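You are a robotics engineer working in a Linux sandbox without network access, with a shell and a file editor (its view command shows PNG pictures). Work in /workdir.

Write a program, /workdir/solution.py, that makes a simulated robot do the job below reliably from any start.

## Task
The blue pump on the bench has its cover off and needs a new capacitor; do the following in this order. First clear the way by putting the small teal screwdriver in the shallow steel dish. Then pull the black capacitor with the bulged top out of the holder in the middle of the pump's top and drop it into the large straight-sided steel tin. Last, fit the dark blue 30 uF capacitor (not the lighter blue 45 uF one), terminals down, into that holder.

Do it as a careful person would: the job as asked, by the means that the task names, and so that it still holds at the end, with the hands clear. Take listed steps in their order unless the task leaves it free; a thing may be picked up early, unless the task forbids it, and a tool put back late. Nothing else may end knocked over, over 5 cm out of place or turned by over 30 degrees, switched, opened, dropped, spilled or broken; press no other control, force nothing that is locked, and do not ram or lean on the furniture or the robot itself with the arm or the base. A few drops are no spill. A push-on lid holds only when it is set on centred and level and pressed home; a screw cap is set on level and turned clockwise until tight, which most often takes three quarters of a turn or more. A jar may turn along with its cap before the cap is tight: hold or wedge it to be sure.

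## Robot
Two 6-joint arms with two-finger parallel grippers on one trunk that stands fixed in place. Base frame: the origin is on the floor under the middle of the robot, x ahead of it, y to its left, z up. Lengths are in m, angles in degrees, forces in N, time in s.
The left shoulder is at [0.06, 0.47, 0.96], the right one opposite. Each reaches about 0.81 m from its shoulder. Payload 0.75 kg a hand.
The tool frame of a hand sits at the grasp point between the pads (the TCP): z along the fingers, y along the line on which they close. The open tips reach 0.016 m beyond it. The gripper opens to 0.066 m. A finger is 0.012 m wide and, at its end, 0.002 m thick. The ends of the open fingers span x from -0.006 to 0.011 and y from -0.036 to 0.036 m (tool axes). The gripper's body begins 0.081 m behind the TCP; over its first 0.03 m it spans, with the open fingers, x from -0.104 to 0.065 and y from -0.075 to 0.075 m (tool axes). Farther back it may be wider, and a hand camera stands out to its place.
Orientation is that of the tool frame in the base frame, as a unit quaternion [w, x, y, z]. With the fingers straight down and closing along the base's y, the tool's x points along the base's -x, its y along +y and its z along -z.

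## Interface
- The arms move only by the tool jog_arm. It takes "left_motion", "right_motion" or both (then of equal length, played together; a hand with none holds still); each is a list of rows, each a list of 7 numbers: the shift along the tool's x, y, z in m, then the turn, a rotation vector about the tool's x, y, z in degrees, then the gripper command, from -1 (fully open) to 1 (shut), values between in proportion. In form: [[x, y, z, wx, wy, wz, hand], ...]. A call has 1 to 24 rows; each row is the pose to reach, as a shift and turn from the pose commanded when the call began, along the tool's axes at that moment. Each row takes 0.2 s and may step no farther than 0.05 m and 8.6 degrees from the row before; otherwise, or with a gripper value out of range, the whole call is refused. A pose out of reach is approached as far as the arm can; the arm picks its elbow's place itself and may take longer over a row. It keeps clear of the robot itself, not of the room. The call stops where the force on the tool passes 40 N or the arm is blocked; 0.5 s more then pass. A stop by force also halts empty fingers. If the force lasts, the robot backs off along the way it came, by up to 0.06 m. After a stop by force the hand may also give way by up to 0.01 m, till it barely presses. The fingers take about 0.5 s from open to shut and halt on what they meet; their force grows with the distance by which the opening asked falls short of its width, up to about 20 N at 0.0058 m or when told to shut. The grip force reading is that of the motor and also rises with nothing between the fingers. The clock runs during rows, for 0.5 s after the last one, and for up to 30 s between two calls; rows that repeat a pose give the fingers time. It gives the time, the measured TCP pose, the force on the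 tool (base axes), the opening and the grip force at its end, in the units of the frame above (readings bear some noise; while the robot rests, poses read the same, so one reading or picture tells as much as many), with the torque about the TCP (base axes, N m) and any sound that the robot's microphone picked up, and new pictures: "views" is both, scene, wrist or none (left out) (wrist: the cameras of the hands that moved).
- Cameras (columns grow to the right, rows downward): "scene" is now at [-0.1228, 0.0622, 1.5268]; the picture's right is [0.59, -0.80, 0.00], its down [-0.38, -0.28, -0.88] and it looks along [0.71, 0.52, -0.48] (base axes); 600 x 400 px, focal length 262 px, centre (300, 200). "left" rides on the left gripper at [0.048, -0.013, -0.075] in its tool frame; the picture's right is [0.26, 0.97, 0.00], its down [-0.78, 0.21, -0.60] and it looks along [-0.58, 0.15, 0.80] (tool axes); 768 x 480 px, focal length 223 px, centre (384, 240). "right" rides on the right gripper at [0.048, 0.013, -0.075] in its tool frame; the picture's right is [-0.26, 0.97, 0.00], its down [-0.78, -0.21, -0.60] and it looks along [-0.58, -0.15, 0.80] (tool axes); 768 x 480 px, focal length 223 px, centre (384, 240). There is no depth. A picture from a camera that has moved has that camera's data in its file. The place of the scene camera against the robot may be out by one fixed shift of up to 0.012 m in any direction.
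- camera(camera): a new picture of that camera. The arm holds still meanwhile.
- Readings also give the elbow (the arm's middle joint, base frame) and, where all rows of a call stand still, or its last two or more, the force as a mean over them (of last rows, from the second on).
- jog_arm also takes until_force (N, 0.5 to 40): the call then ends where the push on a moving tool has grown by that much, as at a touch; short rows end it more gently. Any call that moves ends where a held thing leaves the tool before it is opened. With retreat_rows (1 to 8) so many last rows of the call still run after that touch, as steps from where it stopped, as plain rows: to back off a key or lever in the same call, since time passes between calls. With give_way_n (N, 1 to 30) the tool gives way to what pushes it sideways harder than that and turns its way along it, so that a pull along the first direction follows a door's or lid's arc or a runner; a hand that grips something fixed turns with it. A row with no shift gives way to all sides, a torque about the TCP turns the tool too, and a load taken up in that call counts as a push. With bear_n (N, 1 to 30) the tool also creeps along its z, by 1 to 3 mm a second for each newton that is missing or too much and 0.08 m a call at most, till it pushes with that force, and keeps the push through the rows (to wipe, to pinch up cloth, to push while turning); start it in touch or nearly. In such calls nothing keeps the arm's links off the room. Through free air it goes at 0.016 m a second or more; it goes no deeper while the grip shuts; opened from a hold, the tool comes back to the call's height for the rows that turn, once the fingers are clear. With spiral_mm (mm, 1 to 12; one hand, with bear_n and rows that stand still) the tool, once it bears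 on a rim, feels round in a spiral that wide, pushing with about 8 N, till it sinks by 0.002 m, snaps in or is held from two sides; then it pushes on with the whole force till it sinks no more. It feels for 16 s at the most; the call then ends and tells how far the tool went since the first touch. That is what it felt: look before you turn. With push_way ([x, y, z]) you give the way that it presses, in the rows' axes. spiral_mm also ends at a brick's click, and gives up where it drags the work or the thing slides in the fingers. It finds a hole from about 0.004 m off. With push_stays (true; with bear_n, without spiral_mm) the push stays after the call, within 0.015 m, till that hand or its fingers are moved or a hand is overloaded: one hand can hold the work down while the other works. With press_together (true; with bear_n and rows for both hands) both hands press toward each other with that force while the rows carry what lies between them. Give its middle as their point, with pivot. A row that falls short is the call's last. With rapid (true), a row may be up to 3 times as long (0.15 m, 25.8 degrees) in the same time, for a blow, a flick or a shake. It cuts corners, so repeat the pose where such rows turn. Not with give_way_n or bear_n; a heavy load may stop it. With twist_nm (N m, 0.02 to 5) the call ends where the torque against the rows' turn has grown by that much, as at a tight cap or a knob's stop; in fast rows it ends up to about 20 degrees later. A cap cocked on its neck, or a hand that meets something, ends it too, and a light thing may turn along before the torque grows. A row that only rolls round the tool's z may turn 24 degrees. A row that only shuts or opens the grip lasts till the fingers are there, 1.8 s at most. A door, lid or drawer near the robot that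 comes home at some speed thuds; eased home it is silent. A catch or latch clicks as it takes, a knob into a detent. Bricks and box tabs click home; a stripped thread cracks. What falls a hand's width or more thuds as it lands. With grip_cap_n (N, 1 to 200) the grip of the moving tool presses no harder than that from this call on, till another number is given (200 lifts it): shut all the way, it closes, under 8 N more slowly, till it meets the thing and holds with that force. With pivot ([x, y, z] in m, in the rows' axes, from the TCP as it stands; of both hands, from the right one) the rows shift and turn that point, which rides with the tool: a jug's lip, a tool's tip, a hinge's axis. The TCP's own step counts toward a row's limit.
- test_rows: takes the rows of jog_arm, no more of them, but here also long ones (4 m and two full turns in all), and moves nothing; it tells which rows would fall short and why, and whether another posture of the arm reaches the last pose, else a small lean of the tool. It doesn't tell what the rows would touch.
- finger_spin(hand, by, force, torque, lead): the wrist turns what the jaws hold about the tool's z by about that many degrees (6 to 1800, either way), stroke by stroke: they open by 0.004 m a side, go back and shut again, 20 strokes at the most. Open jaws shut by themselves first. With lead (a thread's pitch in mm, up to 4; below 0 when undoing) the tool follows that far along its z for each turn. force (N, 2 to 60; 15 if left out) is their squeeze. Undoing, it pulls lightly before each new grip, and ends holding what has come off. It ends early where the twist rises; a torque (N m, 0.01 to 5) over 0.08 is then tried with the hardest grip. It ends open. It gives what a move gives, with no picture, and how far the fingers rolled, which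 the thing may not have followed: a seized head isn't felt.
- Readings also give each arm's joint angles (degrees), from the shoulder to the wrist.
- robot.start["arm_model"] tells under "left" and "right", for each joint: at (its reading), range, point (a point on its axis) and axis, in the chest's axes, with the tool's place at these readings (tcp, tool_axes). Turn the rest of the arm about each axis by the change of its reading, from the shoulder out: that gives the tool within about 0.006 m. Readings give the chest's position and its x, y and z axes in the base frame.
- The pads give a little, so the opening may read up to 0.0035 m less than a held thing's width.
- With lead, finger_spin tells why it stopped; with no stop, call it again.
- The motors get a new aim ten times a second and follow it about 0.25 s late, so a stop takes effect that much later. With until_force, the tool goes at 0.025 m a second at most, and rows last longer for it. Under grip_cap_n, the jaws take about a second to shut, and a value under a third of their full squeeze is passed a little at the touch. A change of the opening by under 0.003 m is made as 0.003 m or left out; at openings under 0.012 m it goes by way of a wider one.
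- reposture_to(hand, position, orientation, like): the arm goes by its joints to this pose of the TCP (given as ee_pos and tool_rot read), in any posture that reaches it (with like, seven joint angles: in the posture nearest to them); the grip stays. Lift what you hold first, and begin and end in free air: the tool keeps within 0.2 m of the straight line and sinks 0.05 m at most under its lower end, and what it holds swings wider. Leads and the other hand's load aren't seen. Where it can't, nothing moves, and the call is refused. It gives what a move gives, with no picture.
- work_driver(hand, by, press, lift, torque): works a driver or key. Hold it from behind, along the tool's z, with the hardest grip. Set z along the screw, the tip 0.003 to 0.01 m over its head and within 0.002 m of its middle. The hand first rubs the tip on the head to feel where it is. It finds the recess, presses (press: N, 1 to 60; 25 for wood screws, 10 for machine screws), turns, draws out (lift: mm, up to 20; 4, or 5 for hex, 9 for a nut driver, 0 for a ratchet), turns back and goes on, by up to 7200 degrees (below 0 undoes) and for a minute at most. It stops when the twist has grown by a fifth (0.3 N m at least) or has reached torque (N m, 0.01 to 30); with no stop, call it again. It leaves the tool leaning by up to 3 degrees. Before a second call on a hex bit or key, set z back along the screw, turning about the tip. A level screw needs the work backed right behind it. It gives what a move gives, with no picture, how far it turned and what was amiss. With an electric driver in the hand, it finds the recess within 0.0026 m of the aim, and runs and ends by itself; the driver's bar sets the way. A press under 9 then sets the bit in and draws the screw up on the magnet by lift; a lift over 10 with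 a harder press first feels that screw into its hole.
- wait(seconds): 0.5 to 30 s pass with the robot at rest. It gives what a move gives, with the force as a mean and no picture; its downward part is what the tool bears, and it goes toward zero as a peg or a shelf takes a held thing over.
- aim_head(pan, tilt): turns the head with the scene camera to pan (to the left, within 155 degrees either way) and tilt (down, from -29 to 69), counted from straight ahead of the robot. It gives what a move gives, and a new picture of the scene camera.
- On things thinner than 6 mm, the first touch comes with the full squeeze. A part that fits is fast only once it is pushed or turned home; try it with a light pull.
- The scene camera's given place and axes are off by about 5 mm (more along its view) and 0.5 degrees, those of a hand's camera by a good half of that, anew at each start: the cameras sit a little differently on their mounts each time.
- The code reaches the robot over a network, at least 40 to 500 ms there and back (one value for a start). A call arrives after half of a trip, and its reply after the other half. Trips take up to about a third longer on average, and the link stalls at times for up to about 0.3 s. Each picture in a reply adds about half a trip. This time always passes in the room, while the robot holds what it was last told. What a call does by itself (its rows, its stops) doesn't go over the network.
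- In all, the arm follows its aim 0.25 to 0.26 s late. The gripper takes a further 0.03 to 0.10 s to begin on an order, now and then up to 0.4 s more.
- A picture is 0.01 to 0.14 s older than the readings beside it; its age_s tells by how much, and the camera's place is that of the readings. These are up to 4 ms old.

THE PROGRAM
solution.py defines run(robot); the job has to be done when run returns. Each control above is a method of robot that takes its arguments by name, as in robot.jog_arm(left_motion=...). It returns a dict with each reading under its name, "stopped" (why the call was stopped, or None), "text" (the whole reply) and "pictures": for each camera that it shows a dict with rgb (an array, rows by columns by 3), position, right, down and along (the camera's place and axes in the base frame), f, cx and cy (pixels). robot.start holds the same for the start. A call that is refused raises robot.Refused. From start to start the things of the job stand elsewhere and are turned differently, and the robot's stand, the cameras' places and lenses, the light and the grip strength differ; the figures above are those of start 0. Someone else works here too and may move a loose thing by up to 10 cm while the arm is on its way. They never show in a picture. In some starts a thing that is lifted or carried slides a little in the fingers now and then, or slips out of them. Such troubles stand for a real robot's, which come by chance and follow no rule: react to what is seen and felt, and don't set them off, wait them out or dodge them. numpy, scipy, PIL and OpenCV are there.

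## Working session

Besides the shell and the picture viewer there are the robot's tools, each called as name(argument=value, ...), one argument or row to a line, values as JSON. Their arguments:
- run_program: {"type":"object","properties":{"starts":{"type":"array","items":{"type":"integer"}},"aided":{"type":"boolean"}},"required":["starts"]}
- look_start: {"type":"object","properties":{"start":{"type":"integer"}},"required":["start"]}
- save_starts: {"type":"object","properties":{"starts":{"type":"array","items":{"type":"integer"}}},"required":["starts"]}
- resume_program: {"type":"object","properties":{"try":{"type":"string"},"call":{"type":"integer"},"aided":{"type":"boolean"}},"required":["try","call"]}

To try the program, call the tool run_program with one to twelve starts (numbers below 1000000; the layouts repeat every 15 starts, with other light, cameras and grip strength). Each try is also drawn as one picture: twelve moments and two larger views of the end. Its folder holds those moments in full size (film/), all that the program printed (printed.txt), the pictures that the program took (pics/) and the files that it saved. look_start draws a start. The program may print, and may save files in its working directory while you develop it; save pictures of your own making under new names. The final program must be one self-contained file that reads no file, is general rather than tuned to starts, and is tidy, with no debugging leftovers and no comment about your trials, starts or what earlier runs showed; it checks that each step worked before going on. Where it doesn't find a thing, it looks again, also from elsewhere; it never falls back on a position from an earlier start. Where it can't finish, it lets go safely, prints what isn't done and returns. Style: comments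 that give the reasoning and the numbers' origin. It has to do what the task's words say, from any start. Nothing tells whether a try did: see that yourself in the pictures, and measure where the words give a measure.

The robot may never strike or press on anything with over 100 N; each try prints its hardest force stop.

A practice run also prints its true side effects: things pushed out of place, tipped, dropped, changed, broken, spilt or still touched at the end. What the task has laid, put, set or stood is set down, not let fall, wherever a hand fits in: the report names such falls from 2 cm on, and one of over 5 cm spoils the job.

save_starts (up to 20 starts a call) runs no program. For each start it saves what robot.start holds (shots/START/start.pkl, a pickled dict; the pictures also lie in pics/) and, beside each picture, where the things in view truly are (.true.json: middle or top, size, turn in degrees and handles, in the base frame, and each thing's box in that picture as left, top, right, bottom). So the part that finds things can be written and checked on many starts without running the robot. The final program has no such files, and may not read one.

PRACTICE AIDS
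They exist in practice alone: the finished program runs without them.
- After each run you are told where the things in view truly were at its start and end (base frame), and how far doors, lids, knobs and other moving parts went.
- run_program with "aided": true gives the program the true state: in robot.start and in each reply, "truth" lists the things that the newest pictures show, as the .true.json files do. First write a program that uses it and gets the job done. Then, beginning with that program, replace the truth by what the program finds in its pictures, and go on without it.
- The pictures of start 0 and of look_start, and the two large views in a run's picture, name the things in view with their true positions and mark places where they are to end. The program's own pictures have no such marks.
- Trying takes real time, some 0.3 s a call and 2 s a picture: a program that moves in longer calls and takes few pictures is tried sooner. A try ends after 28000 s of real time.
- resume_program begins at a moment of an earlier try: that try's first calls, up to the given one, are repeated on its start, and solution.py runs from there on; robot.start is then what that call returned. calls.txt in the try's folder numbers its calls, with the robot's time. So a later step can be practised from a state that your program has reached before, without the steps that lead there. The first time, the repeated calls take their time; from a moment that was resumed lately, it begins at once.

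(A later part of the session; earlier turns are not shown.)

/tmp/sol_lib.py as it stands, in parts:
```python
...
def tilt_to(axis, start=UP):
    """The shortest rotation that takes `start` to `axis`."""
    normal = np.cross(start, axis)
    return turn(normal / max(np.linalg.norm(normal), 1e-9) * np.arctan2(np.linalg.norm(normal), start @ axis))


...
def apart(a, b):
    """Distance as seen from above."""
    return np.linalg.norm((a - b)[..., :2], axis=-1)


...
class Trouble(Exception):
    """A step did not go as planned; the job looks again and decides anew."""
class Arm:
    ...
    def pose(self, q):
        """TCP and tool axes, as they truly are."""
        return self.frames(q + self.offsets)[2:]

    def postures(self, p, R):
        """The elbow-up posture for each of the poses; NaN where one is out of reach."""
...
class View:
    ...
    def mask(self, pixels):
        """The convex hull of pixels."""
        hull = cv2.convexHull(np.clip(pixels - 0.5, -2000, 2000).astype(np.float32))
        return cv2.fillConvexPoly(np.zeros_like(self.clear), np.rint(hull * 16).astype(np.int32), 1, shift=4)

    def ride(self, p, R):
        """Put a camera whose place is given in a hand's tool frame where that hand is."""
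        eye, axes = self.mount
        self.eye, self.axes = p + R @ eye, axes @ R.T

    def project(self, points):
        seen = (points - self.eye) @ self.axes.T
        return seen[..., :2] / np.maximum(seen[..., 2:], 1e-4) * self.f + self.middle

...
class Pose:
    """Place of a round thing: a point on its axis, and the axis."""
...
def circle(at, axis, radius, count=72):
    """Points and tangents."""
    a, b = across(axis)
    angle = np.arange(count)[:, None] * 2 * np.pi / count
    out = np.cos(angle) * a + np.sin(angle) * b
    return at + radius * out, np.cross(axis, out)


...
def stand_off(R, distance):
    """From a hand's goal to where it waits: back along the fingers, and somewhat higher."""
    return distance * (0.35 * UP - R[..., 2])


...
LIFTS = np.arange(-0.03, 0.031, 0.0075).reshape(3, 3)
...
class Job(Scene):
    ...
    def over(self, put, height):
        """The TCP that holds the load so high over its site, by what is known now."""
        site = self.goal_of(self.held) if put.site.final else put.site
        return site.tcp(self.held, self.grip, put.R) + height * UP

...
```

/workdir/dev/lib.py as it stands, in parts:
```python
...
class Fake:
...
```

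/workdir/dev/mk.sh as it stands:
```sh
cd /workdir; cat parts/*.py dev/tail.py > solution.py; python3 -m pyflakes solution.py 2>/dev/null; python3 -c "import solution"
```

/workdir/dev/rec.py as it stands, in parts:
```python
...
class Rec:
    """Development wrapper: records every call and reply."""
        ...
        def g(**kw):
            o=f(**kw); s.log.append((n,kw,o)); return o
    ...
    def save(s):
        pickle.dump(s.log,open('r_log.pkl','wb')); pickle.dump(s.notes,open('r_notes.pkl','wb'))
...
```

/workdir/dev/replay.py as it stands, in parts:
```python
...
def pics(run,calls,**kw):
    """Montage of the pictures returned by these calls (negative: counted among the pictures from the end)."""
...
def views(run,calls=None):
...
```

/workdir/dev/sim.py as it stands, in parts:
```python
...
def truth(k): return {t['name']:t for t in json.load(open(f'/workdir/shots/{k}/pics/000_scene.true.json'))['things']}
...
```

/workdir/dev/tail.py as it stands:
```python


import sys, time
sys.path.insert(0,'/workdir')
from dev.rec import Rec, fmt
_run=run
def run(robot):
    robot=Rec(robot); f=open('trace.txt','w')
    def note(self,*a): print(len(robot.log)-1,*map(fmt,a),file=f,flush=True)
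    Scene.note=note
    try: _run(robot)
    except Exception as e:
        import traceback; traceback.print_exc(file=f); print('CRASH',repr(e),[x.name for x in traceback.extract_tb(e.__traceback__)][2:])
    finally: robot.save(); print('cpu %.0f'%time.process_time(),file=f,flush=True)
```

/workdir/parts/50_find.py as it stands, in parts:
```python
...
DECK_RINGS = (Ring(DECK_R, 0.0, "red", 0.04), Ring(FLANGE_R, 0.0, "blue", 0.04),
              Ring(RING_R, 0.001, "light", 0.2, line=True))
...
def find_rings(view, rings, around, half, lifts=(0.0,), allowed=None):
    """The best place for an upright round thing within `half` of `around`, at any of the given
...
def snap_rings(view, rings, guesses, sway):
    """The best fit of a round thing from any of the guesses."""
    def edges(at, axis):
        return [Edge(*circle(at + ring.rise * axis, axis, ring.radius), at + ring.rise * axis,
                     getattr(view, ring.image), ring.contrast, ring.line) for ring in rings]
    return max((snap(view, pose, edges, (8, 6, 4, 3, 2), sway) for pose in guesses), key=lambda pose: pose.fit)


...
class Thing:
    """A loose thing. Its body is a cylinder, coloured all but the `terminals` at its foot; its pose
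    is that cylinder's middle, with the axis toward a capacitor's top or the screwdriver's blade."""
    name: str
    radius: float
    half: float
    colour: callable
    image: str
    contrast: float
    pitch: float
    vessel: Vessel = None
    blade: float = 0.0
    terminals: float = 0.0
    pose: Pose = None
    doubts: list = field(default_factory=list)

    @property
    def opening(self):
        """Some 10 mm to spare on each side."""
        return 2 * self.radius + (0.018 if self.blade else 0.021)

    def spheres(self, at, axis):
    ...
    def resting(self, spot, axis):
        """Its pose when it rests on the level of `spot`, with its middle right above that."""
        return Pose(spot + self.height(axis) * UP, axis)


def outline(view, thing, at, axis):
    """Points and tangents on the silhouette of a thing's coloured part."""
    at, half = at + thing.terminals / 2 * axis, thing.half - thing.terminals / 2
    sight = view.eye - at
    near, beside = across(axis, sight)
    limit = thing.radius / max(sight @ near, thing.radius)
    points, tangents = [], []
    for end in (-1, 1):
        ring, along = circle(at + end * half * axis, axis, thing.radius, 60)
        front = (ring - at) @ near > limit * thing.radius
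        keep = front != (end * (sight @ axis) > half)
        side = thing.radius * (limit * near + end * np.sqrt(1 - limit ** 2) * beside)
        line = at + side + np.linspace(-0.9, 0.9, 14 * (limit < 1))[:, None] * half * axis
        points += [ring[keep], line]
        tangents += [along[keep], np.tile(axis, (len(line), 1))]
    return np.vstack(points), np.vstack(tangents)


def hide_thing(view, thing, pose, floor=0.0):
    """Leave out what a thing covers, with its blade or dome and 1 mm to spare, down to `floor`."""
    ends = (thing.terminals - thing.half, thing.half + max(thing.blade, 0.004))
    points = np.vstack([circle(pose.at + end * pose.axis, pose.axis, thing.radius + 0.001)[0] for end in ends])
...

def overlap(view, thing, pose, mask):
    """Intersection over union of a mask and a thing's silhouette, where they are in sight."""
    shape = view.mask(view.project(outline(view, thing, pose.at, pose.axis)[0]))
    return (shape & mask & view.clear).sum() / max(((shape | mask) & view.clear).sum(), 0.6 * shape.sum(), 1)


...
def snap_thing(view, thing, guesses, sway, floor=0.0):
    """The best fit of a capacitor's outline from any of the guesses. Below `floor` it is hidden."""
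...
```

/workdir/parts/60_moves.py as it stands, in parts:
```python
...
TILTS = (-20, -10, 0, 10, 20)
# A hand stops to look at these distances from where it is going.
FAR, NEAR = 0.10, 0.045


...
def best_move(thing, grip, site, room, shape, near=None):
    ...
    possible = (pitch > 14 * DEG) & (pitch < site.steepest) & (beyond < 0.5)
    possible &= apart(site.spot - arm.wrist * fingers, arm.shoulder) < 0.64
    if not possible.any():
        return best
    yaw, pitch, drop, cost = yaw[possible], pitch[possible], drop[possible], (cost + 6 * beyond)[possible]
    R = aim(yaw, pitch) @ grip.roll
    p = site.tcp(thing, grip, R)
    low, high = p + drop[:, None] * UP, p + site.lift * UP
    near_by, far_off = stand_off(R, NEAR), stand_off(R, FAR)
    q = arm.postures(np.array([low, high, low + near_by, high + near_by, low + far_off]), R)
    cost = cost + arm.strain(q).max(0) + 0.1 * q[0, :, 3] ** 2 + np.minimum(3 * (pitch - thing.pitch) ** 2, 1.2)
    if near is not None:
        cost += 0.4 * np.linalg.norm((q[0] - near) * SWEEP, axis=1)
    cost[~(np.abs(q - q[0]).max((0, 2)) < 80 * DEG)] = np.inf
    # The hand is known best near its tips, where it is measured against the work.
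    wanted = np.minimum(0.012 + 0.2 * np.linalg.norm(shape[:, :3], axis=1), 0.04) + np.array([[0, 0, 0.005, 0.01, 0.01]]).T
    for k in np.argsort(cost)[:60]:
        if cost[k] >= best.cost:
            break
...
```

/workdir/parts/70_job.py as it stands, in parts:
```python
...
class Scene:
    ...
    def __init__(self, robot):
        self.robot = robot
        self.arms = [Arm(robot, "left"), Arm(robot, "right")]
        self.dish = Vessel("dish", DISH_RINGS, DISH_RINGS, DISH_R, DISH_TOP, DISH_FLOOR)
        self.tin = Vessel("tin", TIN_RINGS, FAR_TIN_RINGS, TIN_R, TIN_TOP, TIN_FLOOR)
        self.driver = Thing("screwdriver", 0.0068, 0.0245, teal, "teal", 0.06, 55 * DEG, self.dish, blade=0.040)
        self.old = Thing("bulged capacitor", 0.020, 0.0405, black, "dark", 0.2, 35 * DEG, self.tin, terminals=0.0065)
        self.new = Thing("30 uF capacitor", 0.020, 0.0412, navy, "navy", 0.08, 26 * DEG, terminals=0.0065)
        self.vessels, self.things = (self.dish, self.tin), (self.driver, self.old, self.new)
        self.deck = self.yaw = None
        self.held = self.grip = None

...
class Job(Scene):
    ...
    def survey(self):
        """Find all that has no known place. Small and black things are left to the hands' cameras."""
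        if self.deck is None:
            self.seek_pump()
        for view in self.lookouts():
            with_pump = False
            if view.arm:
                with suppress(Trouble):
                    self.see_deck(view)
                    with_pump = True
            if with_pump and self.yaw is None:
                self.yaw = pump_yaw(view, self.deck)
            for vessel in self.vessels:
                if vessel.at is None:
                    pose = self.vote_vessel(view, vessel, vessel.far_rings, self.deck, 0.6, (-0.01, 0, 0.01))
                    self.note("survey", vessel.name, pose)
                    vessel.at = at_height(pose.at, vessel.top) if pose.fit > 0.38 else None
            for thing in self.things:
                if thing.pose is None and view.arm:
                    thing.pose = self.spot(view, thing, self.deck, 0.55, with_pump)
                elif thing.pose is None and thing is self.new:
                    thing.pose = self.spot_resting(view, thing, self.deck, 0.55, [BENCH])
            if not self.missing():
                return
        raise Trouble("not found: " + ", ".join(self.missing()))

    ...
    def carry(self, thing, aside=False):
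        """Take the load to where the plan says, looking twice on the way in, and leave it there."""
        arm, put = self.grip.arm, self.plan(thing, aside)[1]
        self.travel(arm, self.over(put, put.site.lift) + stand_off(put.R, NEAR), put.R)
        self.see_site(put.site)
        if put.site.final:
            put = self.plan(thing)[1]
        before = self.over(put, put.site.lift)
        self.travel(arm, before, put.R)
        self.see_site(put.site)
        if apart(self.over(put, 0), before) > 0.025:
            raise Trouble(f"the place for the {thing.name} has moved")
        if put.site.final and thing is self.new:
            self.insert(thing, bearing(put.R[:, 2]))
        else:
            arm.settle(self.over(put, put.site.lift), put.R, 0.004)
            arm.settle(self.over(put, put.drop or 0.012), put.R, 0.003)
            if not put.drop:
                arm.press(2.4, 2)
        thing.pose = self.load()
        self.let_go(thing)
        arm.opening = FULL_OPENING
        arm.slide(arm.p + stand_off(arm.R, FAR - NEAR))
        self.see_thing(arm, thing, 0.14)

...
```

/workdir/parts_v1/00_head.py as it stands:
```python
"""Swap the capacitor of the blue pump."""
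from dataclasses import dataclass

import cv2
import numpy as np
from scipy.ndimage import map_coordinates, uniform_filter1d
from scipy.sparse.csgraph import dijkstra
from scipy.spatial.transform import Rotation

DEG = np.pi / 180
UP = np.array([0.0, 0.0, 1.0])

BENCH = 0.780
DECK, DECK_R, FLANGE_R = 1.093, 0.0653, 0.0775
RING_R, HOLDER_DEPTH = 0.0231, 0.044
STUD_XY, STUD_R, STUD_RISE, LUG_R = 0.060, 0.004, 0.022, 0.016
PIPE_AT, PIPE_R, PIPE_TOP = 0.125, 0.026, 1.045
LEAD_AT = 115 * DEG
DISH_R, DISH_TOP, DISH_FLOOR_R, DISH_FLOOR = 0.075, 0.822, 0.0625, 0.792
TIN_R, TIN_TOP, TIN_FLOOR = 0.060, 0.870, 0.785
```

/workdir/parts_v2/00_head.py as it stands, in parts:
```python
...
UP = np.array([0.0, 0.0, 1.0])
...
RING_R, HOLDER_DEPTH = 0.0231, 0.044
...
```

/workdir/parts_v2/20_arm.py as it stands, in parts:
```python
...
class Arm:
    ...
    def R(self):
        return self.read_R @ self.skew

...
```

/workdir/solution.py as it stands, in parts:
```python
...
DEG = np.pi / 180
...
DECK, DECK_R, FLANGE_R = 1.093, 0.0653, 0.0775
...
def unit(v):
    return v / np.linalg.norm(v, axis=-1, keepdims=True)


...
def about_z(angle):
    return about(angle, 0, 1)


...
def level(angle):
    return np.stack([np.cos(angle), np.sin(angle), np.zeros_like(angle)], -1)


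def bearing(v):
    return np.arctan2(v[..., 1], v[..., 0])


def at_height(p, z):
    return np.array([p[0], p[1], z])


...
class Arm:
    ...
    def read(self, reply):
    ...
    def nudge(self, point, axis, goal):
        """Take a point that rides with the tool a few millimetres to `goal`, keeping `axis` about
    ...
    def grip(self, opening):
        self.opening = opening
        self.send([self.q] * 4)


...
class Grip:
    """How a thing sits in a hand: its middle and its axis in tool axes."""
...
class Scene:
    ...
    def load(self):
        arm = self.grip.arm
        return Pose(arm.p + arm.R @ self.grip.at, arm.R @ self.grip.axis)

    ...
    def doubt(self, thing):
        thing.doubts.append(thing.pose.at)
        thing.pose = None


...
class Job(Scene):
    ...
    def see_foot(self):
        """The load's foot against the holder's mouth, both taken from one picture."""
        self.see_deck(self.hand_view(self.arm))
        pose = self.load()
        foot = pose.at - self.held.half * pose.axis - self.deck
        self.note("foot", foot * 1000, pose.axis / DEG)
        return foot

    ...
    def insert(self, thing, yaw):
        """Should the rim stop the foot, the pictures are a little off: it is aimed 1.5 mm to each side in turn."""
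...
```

View /workdir/pics/m.png

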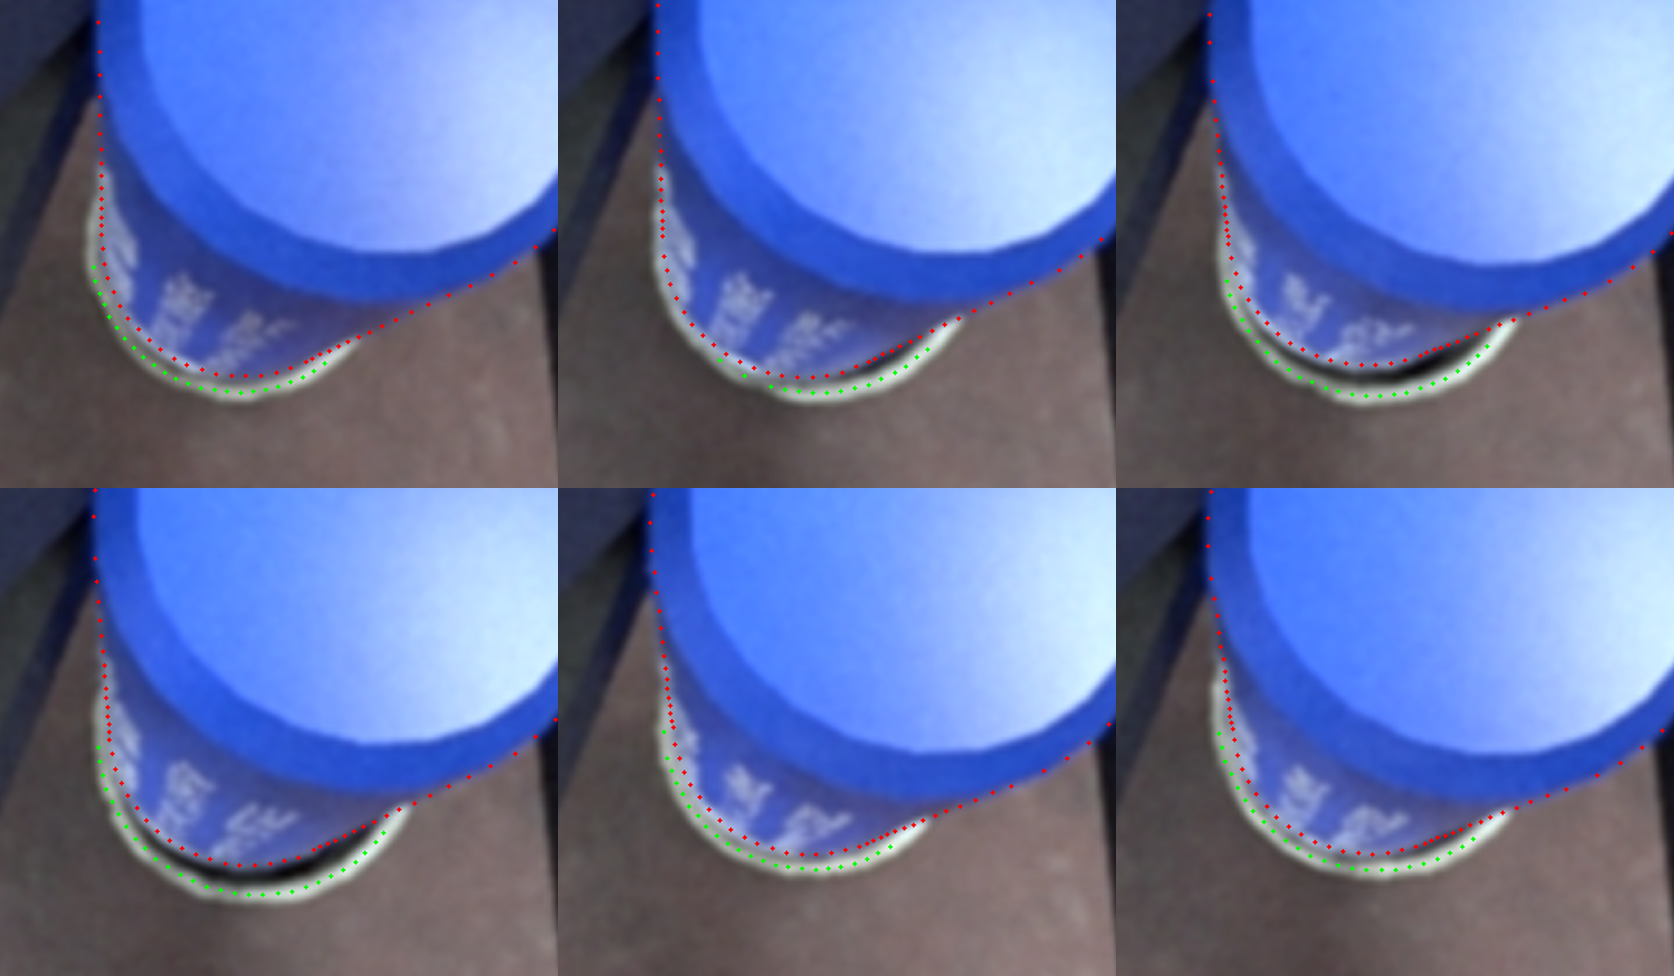

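```bash
cd /workdir && cat > dev/exp_tail.py <<'E'


import sys,pickle,re
sys.path.insert(0,'/workdir')
from dev.rec import Rec, fmt
def run(robot):
    np.set_printoptions(precision=1,suppress=True,linewidth=220)
    run,call=open('/workdir/dev/exp_args').read().split(); call=int(call)
    log=pickle.load(open('/workdir/runs/%s/r_log.pkl'%run,'rb'))
    robot=Rec(robot); now=robot.start; robot.start={**log[0][2],**[l[2] for l in log[:call+1] if 'left_ee_pos' in l[2]][-1]}
    tr=[l.split(None,2) for l in open('/workdir/runs/%s/trace.txt'%run) if l[0].isdigit()]
    num=lambda s:np.array(re.findall(r'-?\d+\.?\d*(?:e-?\d+)?',s),float)
    job=Job(robot); side=log[call][1]['camera']; arm=job.arm=job.arms[side=='right']; arm.opening=0.
    d=[num(l[2]) for l in tr if l[1]=='deck' and int(l[0])==call][0]; g=[num(l[2]) for l in tr if l[1]=='load' and int(l[0])==call][0]
    job.deck=at_height(d[1:4],DECK); arm.offsets=d[7:13]*DEG; arm.doubt[:6,:6]*=.1; arm.read(robot.start)
    job.held=job.new; job.grip=Grip(arm,g[1:4],unit(g[4:7]))
    yaw=bearing(arm.R[:,2]); F=[]
    for k,a in enumerate([None,0,90,180,270,45,135,225,315]):
        if a is not None:
            for r in (0,.003,.004):
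                arm.nudge(job.grip.at-job.new.half*job.grip.axis,job.grip.axis,job.deck+at_height(r*level(yaw+a*DEG),-.0065))
                foot=job.see_foot()
            print(a,about_z(-yaw)@foot*1e3,about_z(-yaw)@job.load().axis/DEG,len(robot.log)-1)
        else: job.see_foot()
    robot.save()
E
cat parts/*.py dev/exp_tail.py > solution.py; echo "017_start6 87" > dev/exp_args; cat dev/rec.py | head -30; grep -n "" runs/017_start6/calls.txt | sed -n 85,90p | cut -c1-100
```

```text
import pickle,time
class Rec:
    """Development wrapper: records every call and reply."""
    def __init__(s,robot):
        s._r=robot; s.start=robot.start; s.Refused=robot.Refused; s.log=[('start',{},robot.start)]; s.notes=[]
    def __getattr__(s,n):
        f=getattr(s._r,n)
        def g(**kw):
            o=f(**kw); s.log.append((n,kw,o)); return o
        return g
    def note(s,*a): s.notes.append((len(s.log)-1,)+a)
    def save(s):
        pickle.dump(s.log,open('r_log.pkl','wb')); pickle.dump(s.notes,open('r_notes.pkl','wb'))
import numpy as np
def fmt(x):
    if isinstance(x,(float,np.floating)): return '%.2f'%x
    if isinstance(x,np.ndarray): return '['+' '.join(('%.1f' if np.abs(x).max()>2 else '%.4f')%v for v in x.ravel())+']'
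    if isinstance(x,(list,tuple)): return '('+' '.join(map(fmt,x))+')'
    if hasattr(x,'fit'): return fmt((x.fit,x.at,x.axis))
    return str(x)
85:85 128.2 s camera
86:86 129.8 s jog_arm
87:87 130.0 s camera
88:88 131.6 s jog_arm
89:89 131.8 s camera
90:90 136.4 s jog_arm
```

resume_program(
  try="017_start6",
  call=87,
)

```text
start 6: the program ran to its end; ended at 172 s after 49 calls; force stops 0; side effects: new cap is still touched; picture: runs/018_start6/film.png
truly, at the start (base frame, m): small screwdriver middle [0.525, 0.171, 1.1], turned 180.0 degrees; nut dish middle [0.459, 0.029, 0.801], turned -93.0 degrees; bulged capacitor middle [0.57, 0.22, 1.094], turned 130.0 degrees; scrap tin middle [0.419, -0.146, 0.825], turned 70.0 degrees; new dark blue thirty microfarad capacitor middle [0.608, 0.075, 0.822], turned -82.0 degrees; vice jaw middle [0.47, -0.555, 0.85], slid to 0.0 (shut 0.0, open 0.08); vice screw bar middle [0.47, -0.63, 0.826], turned to -0.0 degrees (shut 0.0, open 200.0); blue pump cord middle [0.619, 0.4, 0.897]; blue submersible pump middle [0.572, 0.259, 0.947], turned 90.0 degrees
truly, at the end (base frame, m): small screwdriver middle [0.459, 0.026, 0.801], turned 154.0 degrees; nut dish middle [0.459, 0.029, 0.801], turned -93.0 degrees; bulged capacitor middle [0.418, -0.146, 0.829], turned 90.0 degrees; scrap tin middle [0.419, -0.146, 0.825], turned 70.0 degrees; new dark blue thirty microfarad capacitor middle [0.57, 0.218, 1.131], turned -149.0 degrees; blue submersible pump middle [0.572, 0.259, 0.947], turned 90.0 degrees; blue pump cord middle [0.619, 0.4, 0.897]; blue pump impeller middle [0.57, 0.22, 0.807], turned to 0.0 degrees (shut 0.0, open 360.0); vice jaw middle [0.47, -0.555, 0.85],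 slid to 0.0 (shut 0.0, open 0.08); vice screw bar middle [0.47, -0.63, 0.826], turned to -0.0 degrees (shut 0.0, open 200.0); new blue forty-five microfarad capacitor middle [0.75, 0.0, 0.822], turned 0.0 degrees
truly, parts that move: vice jaw slides from 0 (shut) to 80 (open) mm: 0 at the start, 0 to 0 on the way, 0 at the end; vice screw bar turns from 0 (shut) to 200 (open) degrees: -0 at the start, -0 to -0 on the way, -0 at the end; blue pump impeller turns from 0 (shut) to 360 (open) degrees: 0 at the start, 0 to 0 on the way, 0 at the end
0 [ 1.2  0.6 -7.6] [ 1.2 -0.1 57.3] 7
90 [ 0.6  1.7 -5.1] [-0.4  0.3 57.3] 13
180 [-1.8  0.2 -4.6] [-0.8 -0.3 57.3] 19
270 [-0.7 -1.3 -4.8] [-0.1 -0.7 57.3] 25
45 [ 1.4  1.3 -6.2] [ 0.2  0.1 57.3] 31
135 [-0.7  1.5 -4.2] [-0.4  0.5 57.3] 37
225 [-1.5 -0.6 -7.5] [-0.4 -0.2 57.3] 43
315 [ 1.5 -0.5 -6.1] [ 0.2 -0.4 57.3] 49
```

```bash
cd /workdir && echo "017_start7 136" > dev/exp_args
```

```text
(no output)
```

resume_program(
  try="017_start7",
  call=136,
)

```text
start 7: the program ran to its end; ended at 201 s after 49 calls; force stops 0; side effects: new cap is still touched; picture: runs/019_start7/film.png
truly, at the start (base frame, m): small screwdriver middle [0.392, 0.705, 1.1], turned -135.0 degrees; nut dish middle [0.428, 0.541, 0.801], turned 135.0 degrees; bulged capacitor middle [0.389, 0.771, 1.094], turned 175.0 degrees; scrap tin middle [0.604, 0.417, 0.825], turned -47.0 degrees; new dark blue thirty microfarad capacitor middle [0.576, 0.675, 0.822], turned -158.0 degrees; blue submersible pump middle [0.363, 0.8, 0.947], turned 135.0 degrees
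truly, at the end (base frame, m): small screwdriver middle [0.423, 0.539, 0.801], turned -79.0 degrees; nut dish middle [0.428, 0.541, 0.801], turned 135.0 degrees; bulged capacitor middle [0.6, 0.438, 0.832], turned -1.0 degrees; scrap tin middle [0.604, 0.417, 0.825], turned -47.0 degrees; new dark blue thirty microfarad capacitor middle [0.39, 0.773, 1.134], turned -129.0 degrees; blue submersible pump middle [0.363, 0.8, 0.947], turned 135.0 degrees; blue pump cord middle [0.296, 0.933, 0.897]; blue pump plug middle [0.075, 0.994, 0.95], turned 135.0 degrees; new blue forty-five microfarad capacitor middle [0.672, 0.742, 0.822], turned 45.0 degrees
truly, parts that move: vice jaw slides from 0 (shut) to 80 (open) mm: 0 at the start, 0 to 0 on the way, 0 at the end; vice screw bar turns from 0 (shut) to 200 (open) degrees: -0 at the start, -0 to -0 on the way, -0 at the end
0 [ 2.1 -0.2 -5.7] [-0.2  0.2 57.3] 7
90 [ 0.2  1.3 -6.1] [-0.1  1.  57.3] 13
180 [-0.4  0.7 -6.3] [-3.2  0.3 57.2] 19
270 [ 0.3 -2.2 -5. ] [ 0.3 -0.  57.3] 25
45 [ 1.9  1.4 -6.8] [ 0.1  0.2 57.3] 31
135 [-0.5  1.5 -6.7] [-1.6  0.5 57.3] 37
225 [-1.7 -0.2 -4.1] [-0.2 -0.3 57.3] 43
315 [ 1.5 -3.1 -3.1] [ 0.9  0.5 57.3] 49
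```

```bash
cd /workdir && python3 - <<'E'
from dev.ed import sub
sub('70','''        """Lower the foot into the holder by sight. That leaves under 2 mm all round, so the foot
        only passes the rim once it is within 0.8 mm. False if the rim stops it."""
        stalls, foot = 0, self.see_foot()
        for _ in range(16):
''','''        """Lower the foot into the holder by sight. That leaves 1.7 mm all round, and the foot
        drifts as it sinks, so it has to start within 0.8 mm. False if the rim stops it."""
        stalls, foot = 0, self.see_foot()
        for _ in range(18):
''')
sub('70','''            entering = foot[2] < 0.001 or apart(foot, aim_at) < 0.0008
            height = foot[2] - 0.007 if entering else max(foot[2] - 0.004, 0.004)
''','''            # The rim is met 3 mm under the deck.
            entering = foot[2] < -0.005 or apart(foot, aim_at) < (0.0008 if foot[2] > 0.001 else 0.0013)
            height = foot[2] - 0.006 if entering else max(foot[2] - 0.004, 0.003)
''')
E
python3 -c "
from dev.replay import *
pics('runs/017_start1',[38,47,49,112,117,140],cols=3,crop=(200,80,580,400),scale=1.45)"
```

```text
(no output)
```

View /workdir/pics/m.png

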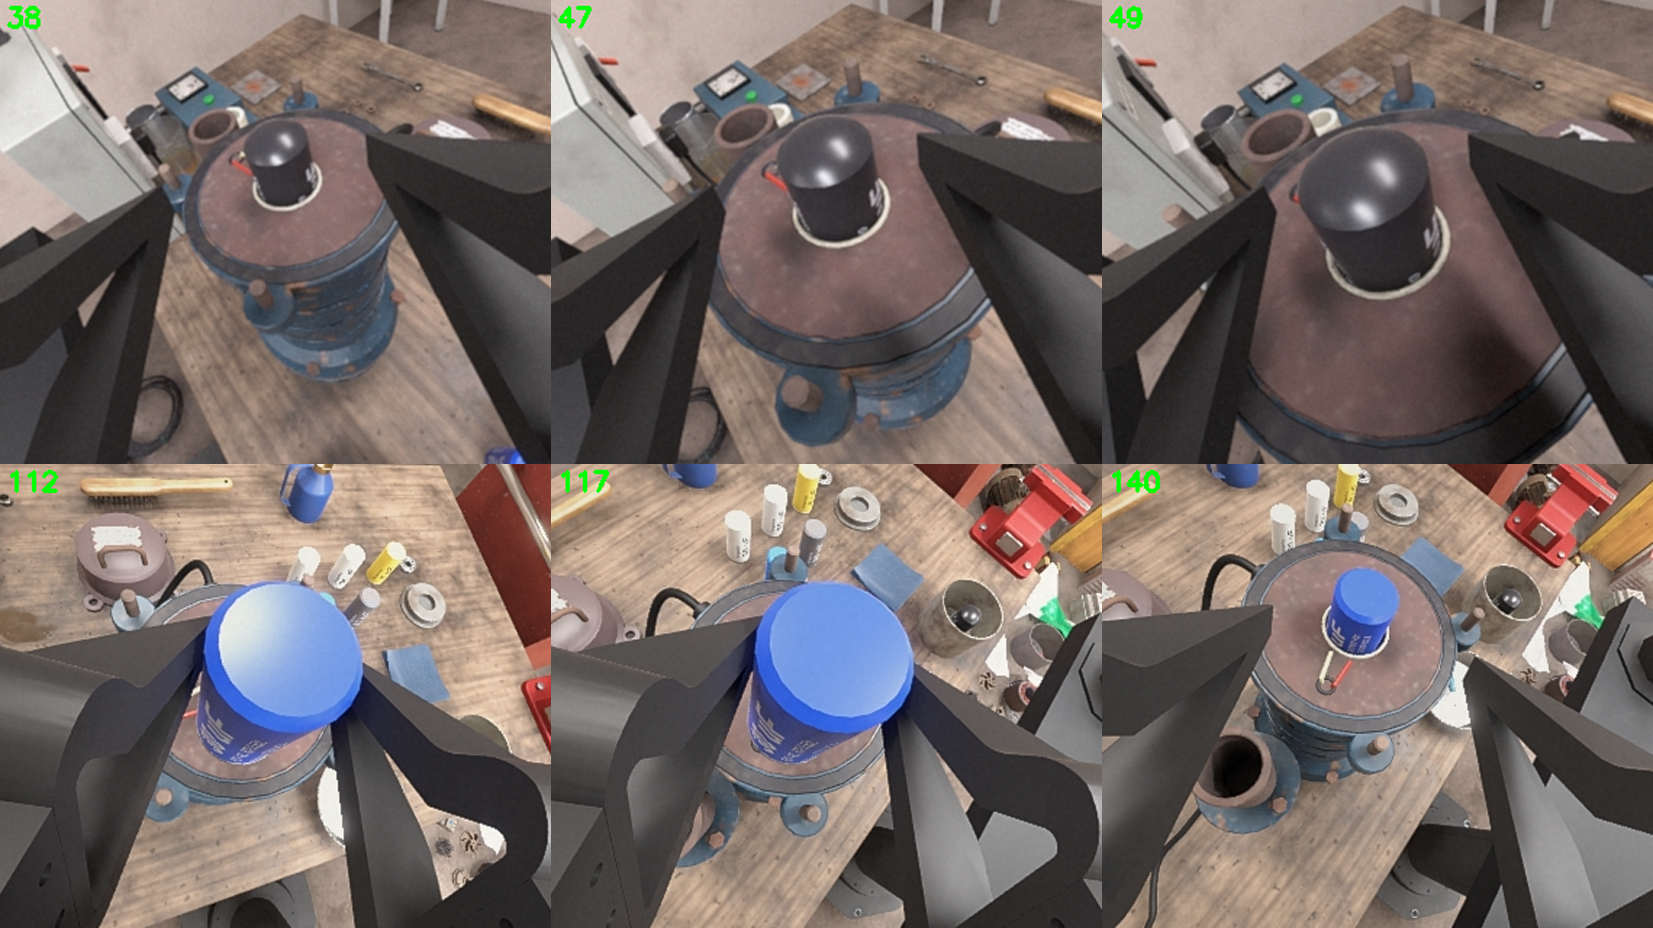

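```bash
cd /workdir && python3 - <<'E'
from dev.ed import sub
s=open('parts/50_find.py').read()
a=s.index('def outline('); b=s.index('def overlap(')
s=s[:a]+'''def outline(view, thing, at, axis):
    """Points and tangents, evenly spread on the silhouette of a thing's coloured part."""
    points = np.vstack([circle(at + height * axis, axis, radius, 60)[0] for radius, height in thing.profile])
    pixels = np.clip(view.project(points), -2000, 2000).astype(np.float32)
    corners = cv2.convexHull(pixels, returnPoints=False).ravel()
    after = np.roll(corners, -1)
    lengths = np.linalg.norm(pixels[after] - pixels[corners], axis=1)
    index, share = np.divmod(np.interp(np.arange(0.5, 90) / 90 * lengths.sum(), np.r_[0, lengths.cumsum()],
                                       np.arange(len(corners) + 1)), 1)
    start, end = points[corners[index.astype(int)]], points[after[index.astype(int)]]
    return start + share[:, None] * (end - start), end - start


def hide_thing(view, thing, pose, floor=0.0):
    """Leave out what a thing covers, with 1 mm to spare, down to `floor`."""
    profile = [*thing.profile, (0.002, thing.half + thing.blade)]
    points = np.vstack([circle(pose.at + height * pose.axis, pose.axis, radius + 0.001)[0] for radius, height in profile])
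    view.clear = view.clear & (1 - view.mask(view.project(np.maximum(points, [-np.inf, -np.inf, floor]))))


'''+s[b:]
open('parts/50_find.py','w').write(s)
sub('50','''    """A loose thing. Its body is a cylinder, coloured all but the `terminals` at its foot; its pose
    is that cylinder's middle, with the axis toward a capacitor's top or the screwdriver's blade."""
    name: str
    radius: float
    half: float
''','''    """A loose thing. Its body is a cylinder; its pose is that cylinder's middle, with the axis toward
    a capacitor's top or the screwdriver's blade. `profile` lists radii and heights of its coloured part."""
    name: str
    radius: float
    half: float
    profile: tuple
''')
sub('50','    terminals: float = 0.0\n','')
sub('70','0.0068, 0.0245, teal,','0.0068, 0.0245, HANDLE, teal,')
sub('70','0.020, 0.0405, black, "dark", 0.2, 35 * DEG, self.tin, terminals=0.0065)','0.020, 0.0405, BULGED, black, "dark", 0.2, 35 * DEG, self.tin)')
sub('70','0.020, 0.0412, navy, "navy", 0.08, 26 * DEG, terminals=0.0065)','0.020, 0.0412, SLEEVE, navy, "navy", 0.08, 26 * DEG)')
s=open('parts/00_head.py').read()
s+='''# Radii, and heights from the middle. A capacitor's sleeve begins 6.5 mm above the ends of its terminals.
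HANDLE = ((0.0068, -0.0245), (0.0068, 0.0245))
SLEEVE = ((0.020, -0.0347), (0.020, 0.0412), (0.0175, 0.0437))
BULGED = ((0.020, -0.034), (0.020, 0.0405), (0.017, 0.0445), (0.012, 0.0472), (0.006, 0.049))
'''
open('parts/00_head.py','w').write(s)
sub('60','''    near_by, far_off = stand_off(R, NEAR), stand_off(R, FAR)
    q = arm.postures(np.array([low, high, low + near_by, high + near_by, low + far_off]), R)
''','''    q = arm.postures(np.array([low, high, low + stand_off(R, NEAR), high + ABOVE * UP, low + stand_off(R, FAR)]), R)
''')
sub('60','''# A hand stops to look at these distances from where it is going.
FAR, NEAR = 0.10, 0.045
''','''# An empty hand stops to look at these distances from where it is going. A load would hide that
# place from there, so a full hand first looks from a little ABOVE where it is to sink.
FAR, NEAR, ABOVE = 0.10, 0.045, 0.025
''')
sub('70','self.over(put, put.site.lift) + stand_off(put.R, NEAR), put.R)','self.over(put, put.site.lift + ABOVE), put.R)')
sub('70','''        raise Trouble("not found: "''','''        for item in (*self.vessels, *self.things):
            item.doubts.clear()
        raise Trouble("not found: "''')
E
cat > dev/t23.py <<'E'
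"""Old and new capacitor in the holder: fit and bias, by profile."""
from dev.obs import *
D=pickle.load(open('dev/obs.pkl','rb'))
np.set_printoptions(precision=1,suppress=True,linewidth=220)
job=Job(Fake(pickle.load(open('shots/1/start.pkl','rb'))))
P={'cyl':BULGED[:2],'now':BULGED,'ell':((.02,-.034),)+tuple((.02*np.cos(t),.0405+.009*np.sin(t)) for t in np.array([0,25,50,70])*DEG),
 'sph':((.02,-.034),)+tuple((r,.0405+.009*(1-(r/.02)**2)) for r in (.02,.015,.01,.005)),
 'ell2':((.02,-.034),)+tuple((.02*np.cos(t),.039+.0105*np.sin(t)) for t in np.array([0,25,50,70])*DEG)}
out={k:[] for k in P}
for run in sorted(glob.glob('runs/01[67]*')):
    calls=[int(l.split()[0]) for l in open(run+'/trace.txt') if 'holder bulged' in l]
    T=truth(int(run.split('start')[1])); deck=at_height(T['bulged capacitor'],DECK)
    for v in views(run,calls):
        d=snap_rings(v,DECK_RINGS,[find_rings(v,DECK_RINGS,deck,.04,l) for l in LIFTS],2*DEG); keep=v.clear
        hide_thing(v,job.old,Pose(d.at-.0035*UP,UP),d.at[2]); d=snap_rings(v,DECK_RINGS,[d],2*DEG); v.clear=keep
        a=v.arm; R=tilt_to(UP,d.axis); v.ride(deck+R@(a.p-d.at),R@a.R)
        for k,prof in P.items():
            job.old.profile=prof
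            p=snap_thing(v,job.old,[job.old.resting(deck-x*UP,UP) for x in (HOLDER_DEPTH,.025,.005)],2*DEG,DECK+.003)
            s=unit((deck-v.eye)*[1,1,0]); out[k].append([p.fit*100,(p.at-deck)@s*1e3,(p.at-deck)[2]*1e3+3.5,np.arcsin(unit(v.eye-deck-.04*UP)[2])/DEG])
for k,x in out.items():
    x=np.array(x); low=x[:,3]<45
    print(k,'low',low.sum(),x[low].mean(0),x[low].std(0),x[low,0].min().round(),'high',x[~low].mean(0),x[~low].std(0),x[~low,0].min().round())
E
python3 -m dev.t23
```

```text
cyl low 4 [60.8  3.   3.3 40.1] [7.4 1.7 2.4 2.3] 53.0 high [91.7  1.2 -1.2 58.1] [6.6 0.5 0.4 3.7] 77.0
now low 4 [66.3  3.7 -0.2 40.1] [6.5 1.5 0.5 2.3] 57.0 high [91.6  1.1 -1.1 58.1] [6.4 0.5 0.4 3.7] 77.0
ell low 4 [67.   3.6 -1.1 40.1] [8.8 1.8 0.6 2.3] 58.0 high [90.9  0.3 -1.4 58.1] [7.1 0.6 0.4 3.7] 74.0
sph low 4 [60.6  3.5  6.3 40.1] [6.7 1.9 9.4 2.3] 53.0 high [91.7  1.2 -1.2 58.1] [6.6 0.5 0.4 3.7] 77.0
ell2 low 4 [67.5  3.5 -0.2 40.1] [7.6 1.8 0.8 2.3] 60.0 high [90.8  0.  -0.2 58.1] [7.9 0.6 0.6 3.7] 72.0
```

```bash
cd /workdir && python3 - <<'E'
from dev.ed import sub
sub('00','(0.020, 0.0405), (0.017, 0.0445), (0.012, 0.0472), (0.006, 0.049))','(0.020, 0.039), (0.018, 0.0435), (0.013, 0.047), (0.007, 0.049))')
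sub('70','pose.fit > 0.45 and apart(pose.at, self.deck) < 0.008 and','pose.fit > 0.45 and apart(pose.at, self.deck) < 0.012 and')
E
python3 -m dev.t22 017_start6 | cut -c1-110; python3 -m dev.sim 0 1 6 12; sh dev/mk.sh
```

```text
017_start6 77 load 0.81 deck 0.89 foot [ 0.1  0.7 17.7] lean [ 0.5 -0.6] grip [-12.4   1.1  18.1] z 1.1836 was
017_start6 80 load 0.82 deck 0.88 foot [-0.9  0.2 11.3] lean [-0.  -0.3] grip [-12.7   1.   17.6] z 1.1768 was
017_start6 81 load 0.82 deck 0.88 foot [-1.   0.3 11.5] lean [-0.1 -0.3] grip [-12.6   0.9  17.5] z 1.1768 was
017_start6 83 load 0.79 deck 0.87 foot [-0.3  0.5  5.8] lean [ 0.1 -0.3] grip [-12.4   1.2  17.8] z 1.1712 was
017_start6 85 load 0.82 deck 0.87 foot [-0.9  1.   1. ] lean [ 0.2 -0.7] grip [-12.6   0.8  17.9] z 1.1662 was
017_start6 87 load 0.77 deck 0.88 foot [-1.1 -0.1 -7. ] lean [ 0.5 -0.3] grip [-12.6   0.9  17.9] z 1.1583 was
017_start6 89 load 0.77 deck 0.83 foot [ -1.3  -0.5 -13.6] lean [0.9 0.6] grip [-13.3   0.9  17.8] z 1.1523 wa
017_start6 91 load 0.98 deck 0.82 foot [ -1.   -1.2 -44.8] lean [-0.8  1.3] grip [-12.6   0.4  17.5] z 1.1197 
0 scr l 60/49>102/59 1.7+0.3 d0 g35 | bul l 72/44>-84/44 0.6+0.8 d30 g38 | 30  l 102/35>72/35 0.7+0.2 d0 g26 rows 290 cpu 9
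1 scr l 0/29>-47/49 3.3+1.3 d0 g24[ 0 -3 -7] | bul l -24/35>42/35 0.7+0.4 via [0.37 0.13] | bul r 36/44>-66/44 0.7+0.8 d30 g27 | 30  r -24/44>48/44 0.9+0.6 via [0.37 0.13] | 30  l 36/31>-59/31 0.7+0.4 d0 g22[ 0 -3 -7] rows 519 cpu 55
6 scr l 4/46>-18/56 1.4+0.4 d0 g31 | bul l -12/40>-48/40 0.6+0.9 d30 g30 | 30  l 12/31>-59/31 2.7+0.4 d0 g8[ -8   0 -12] rows 292 cpu 5
12 scr l 4/46>-36/56 1.5+0.4 d0 g31 | bul l -18/40>36/40 0.6+0.1 via [0.38 0.1 ] | bul r 90/44>-54/44 0.7+0.8 d30 g30 | 30  l -6/44>-54/44 1.1+0.4 d0 g22[ -2  -6 -10] rows 423 cpu 26
```

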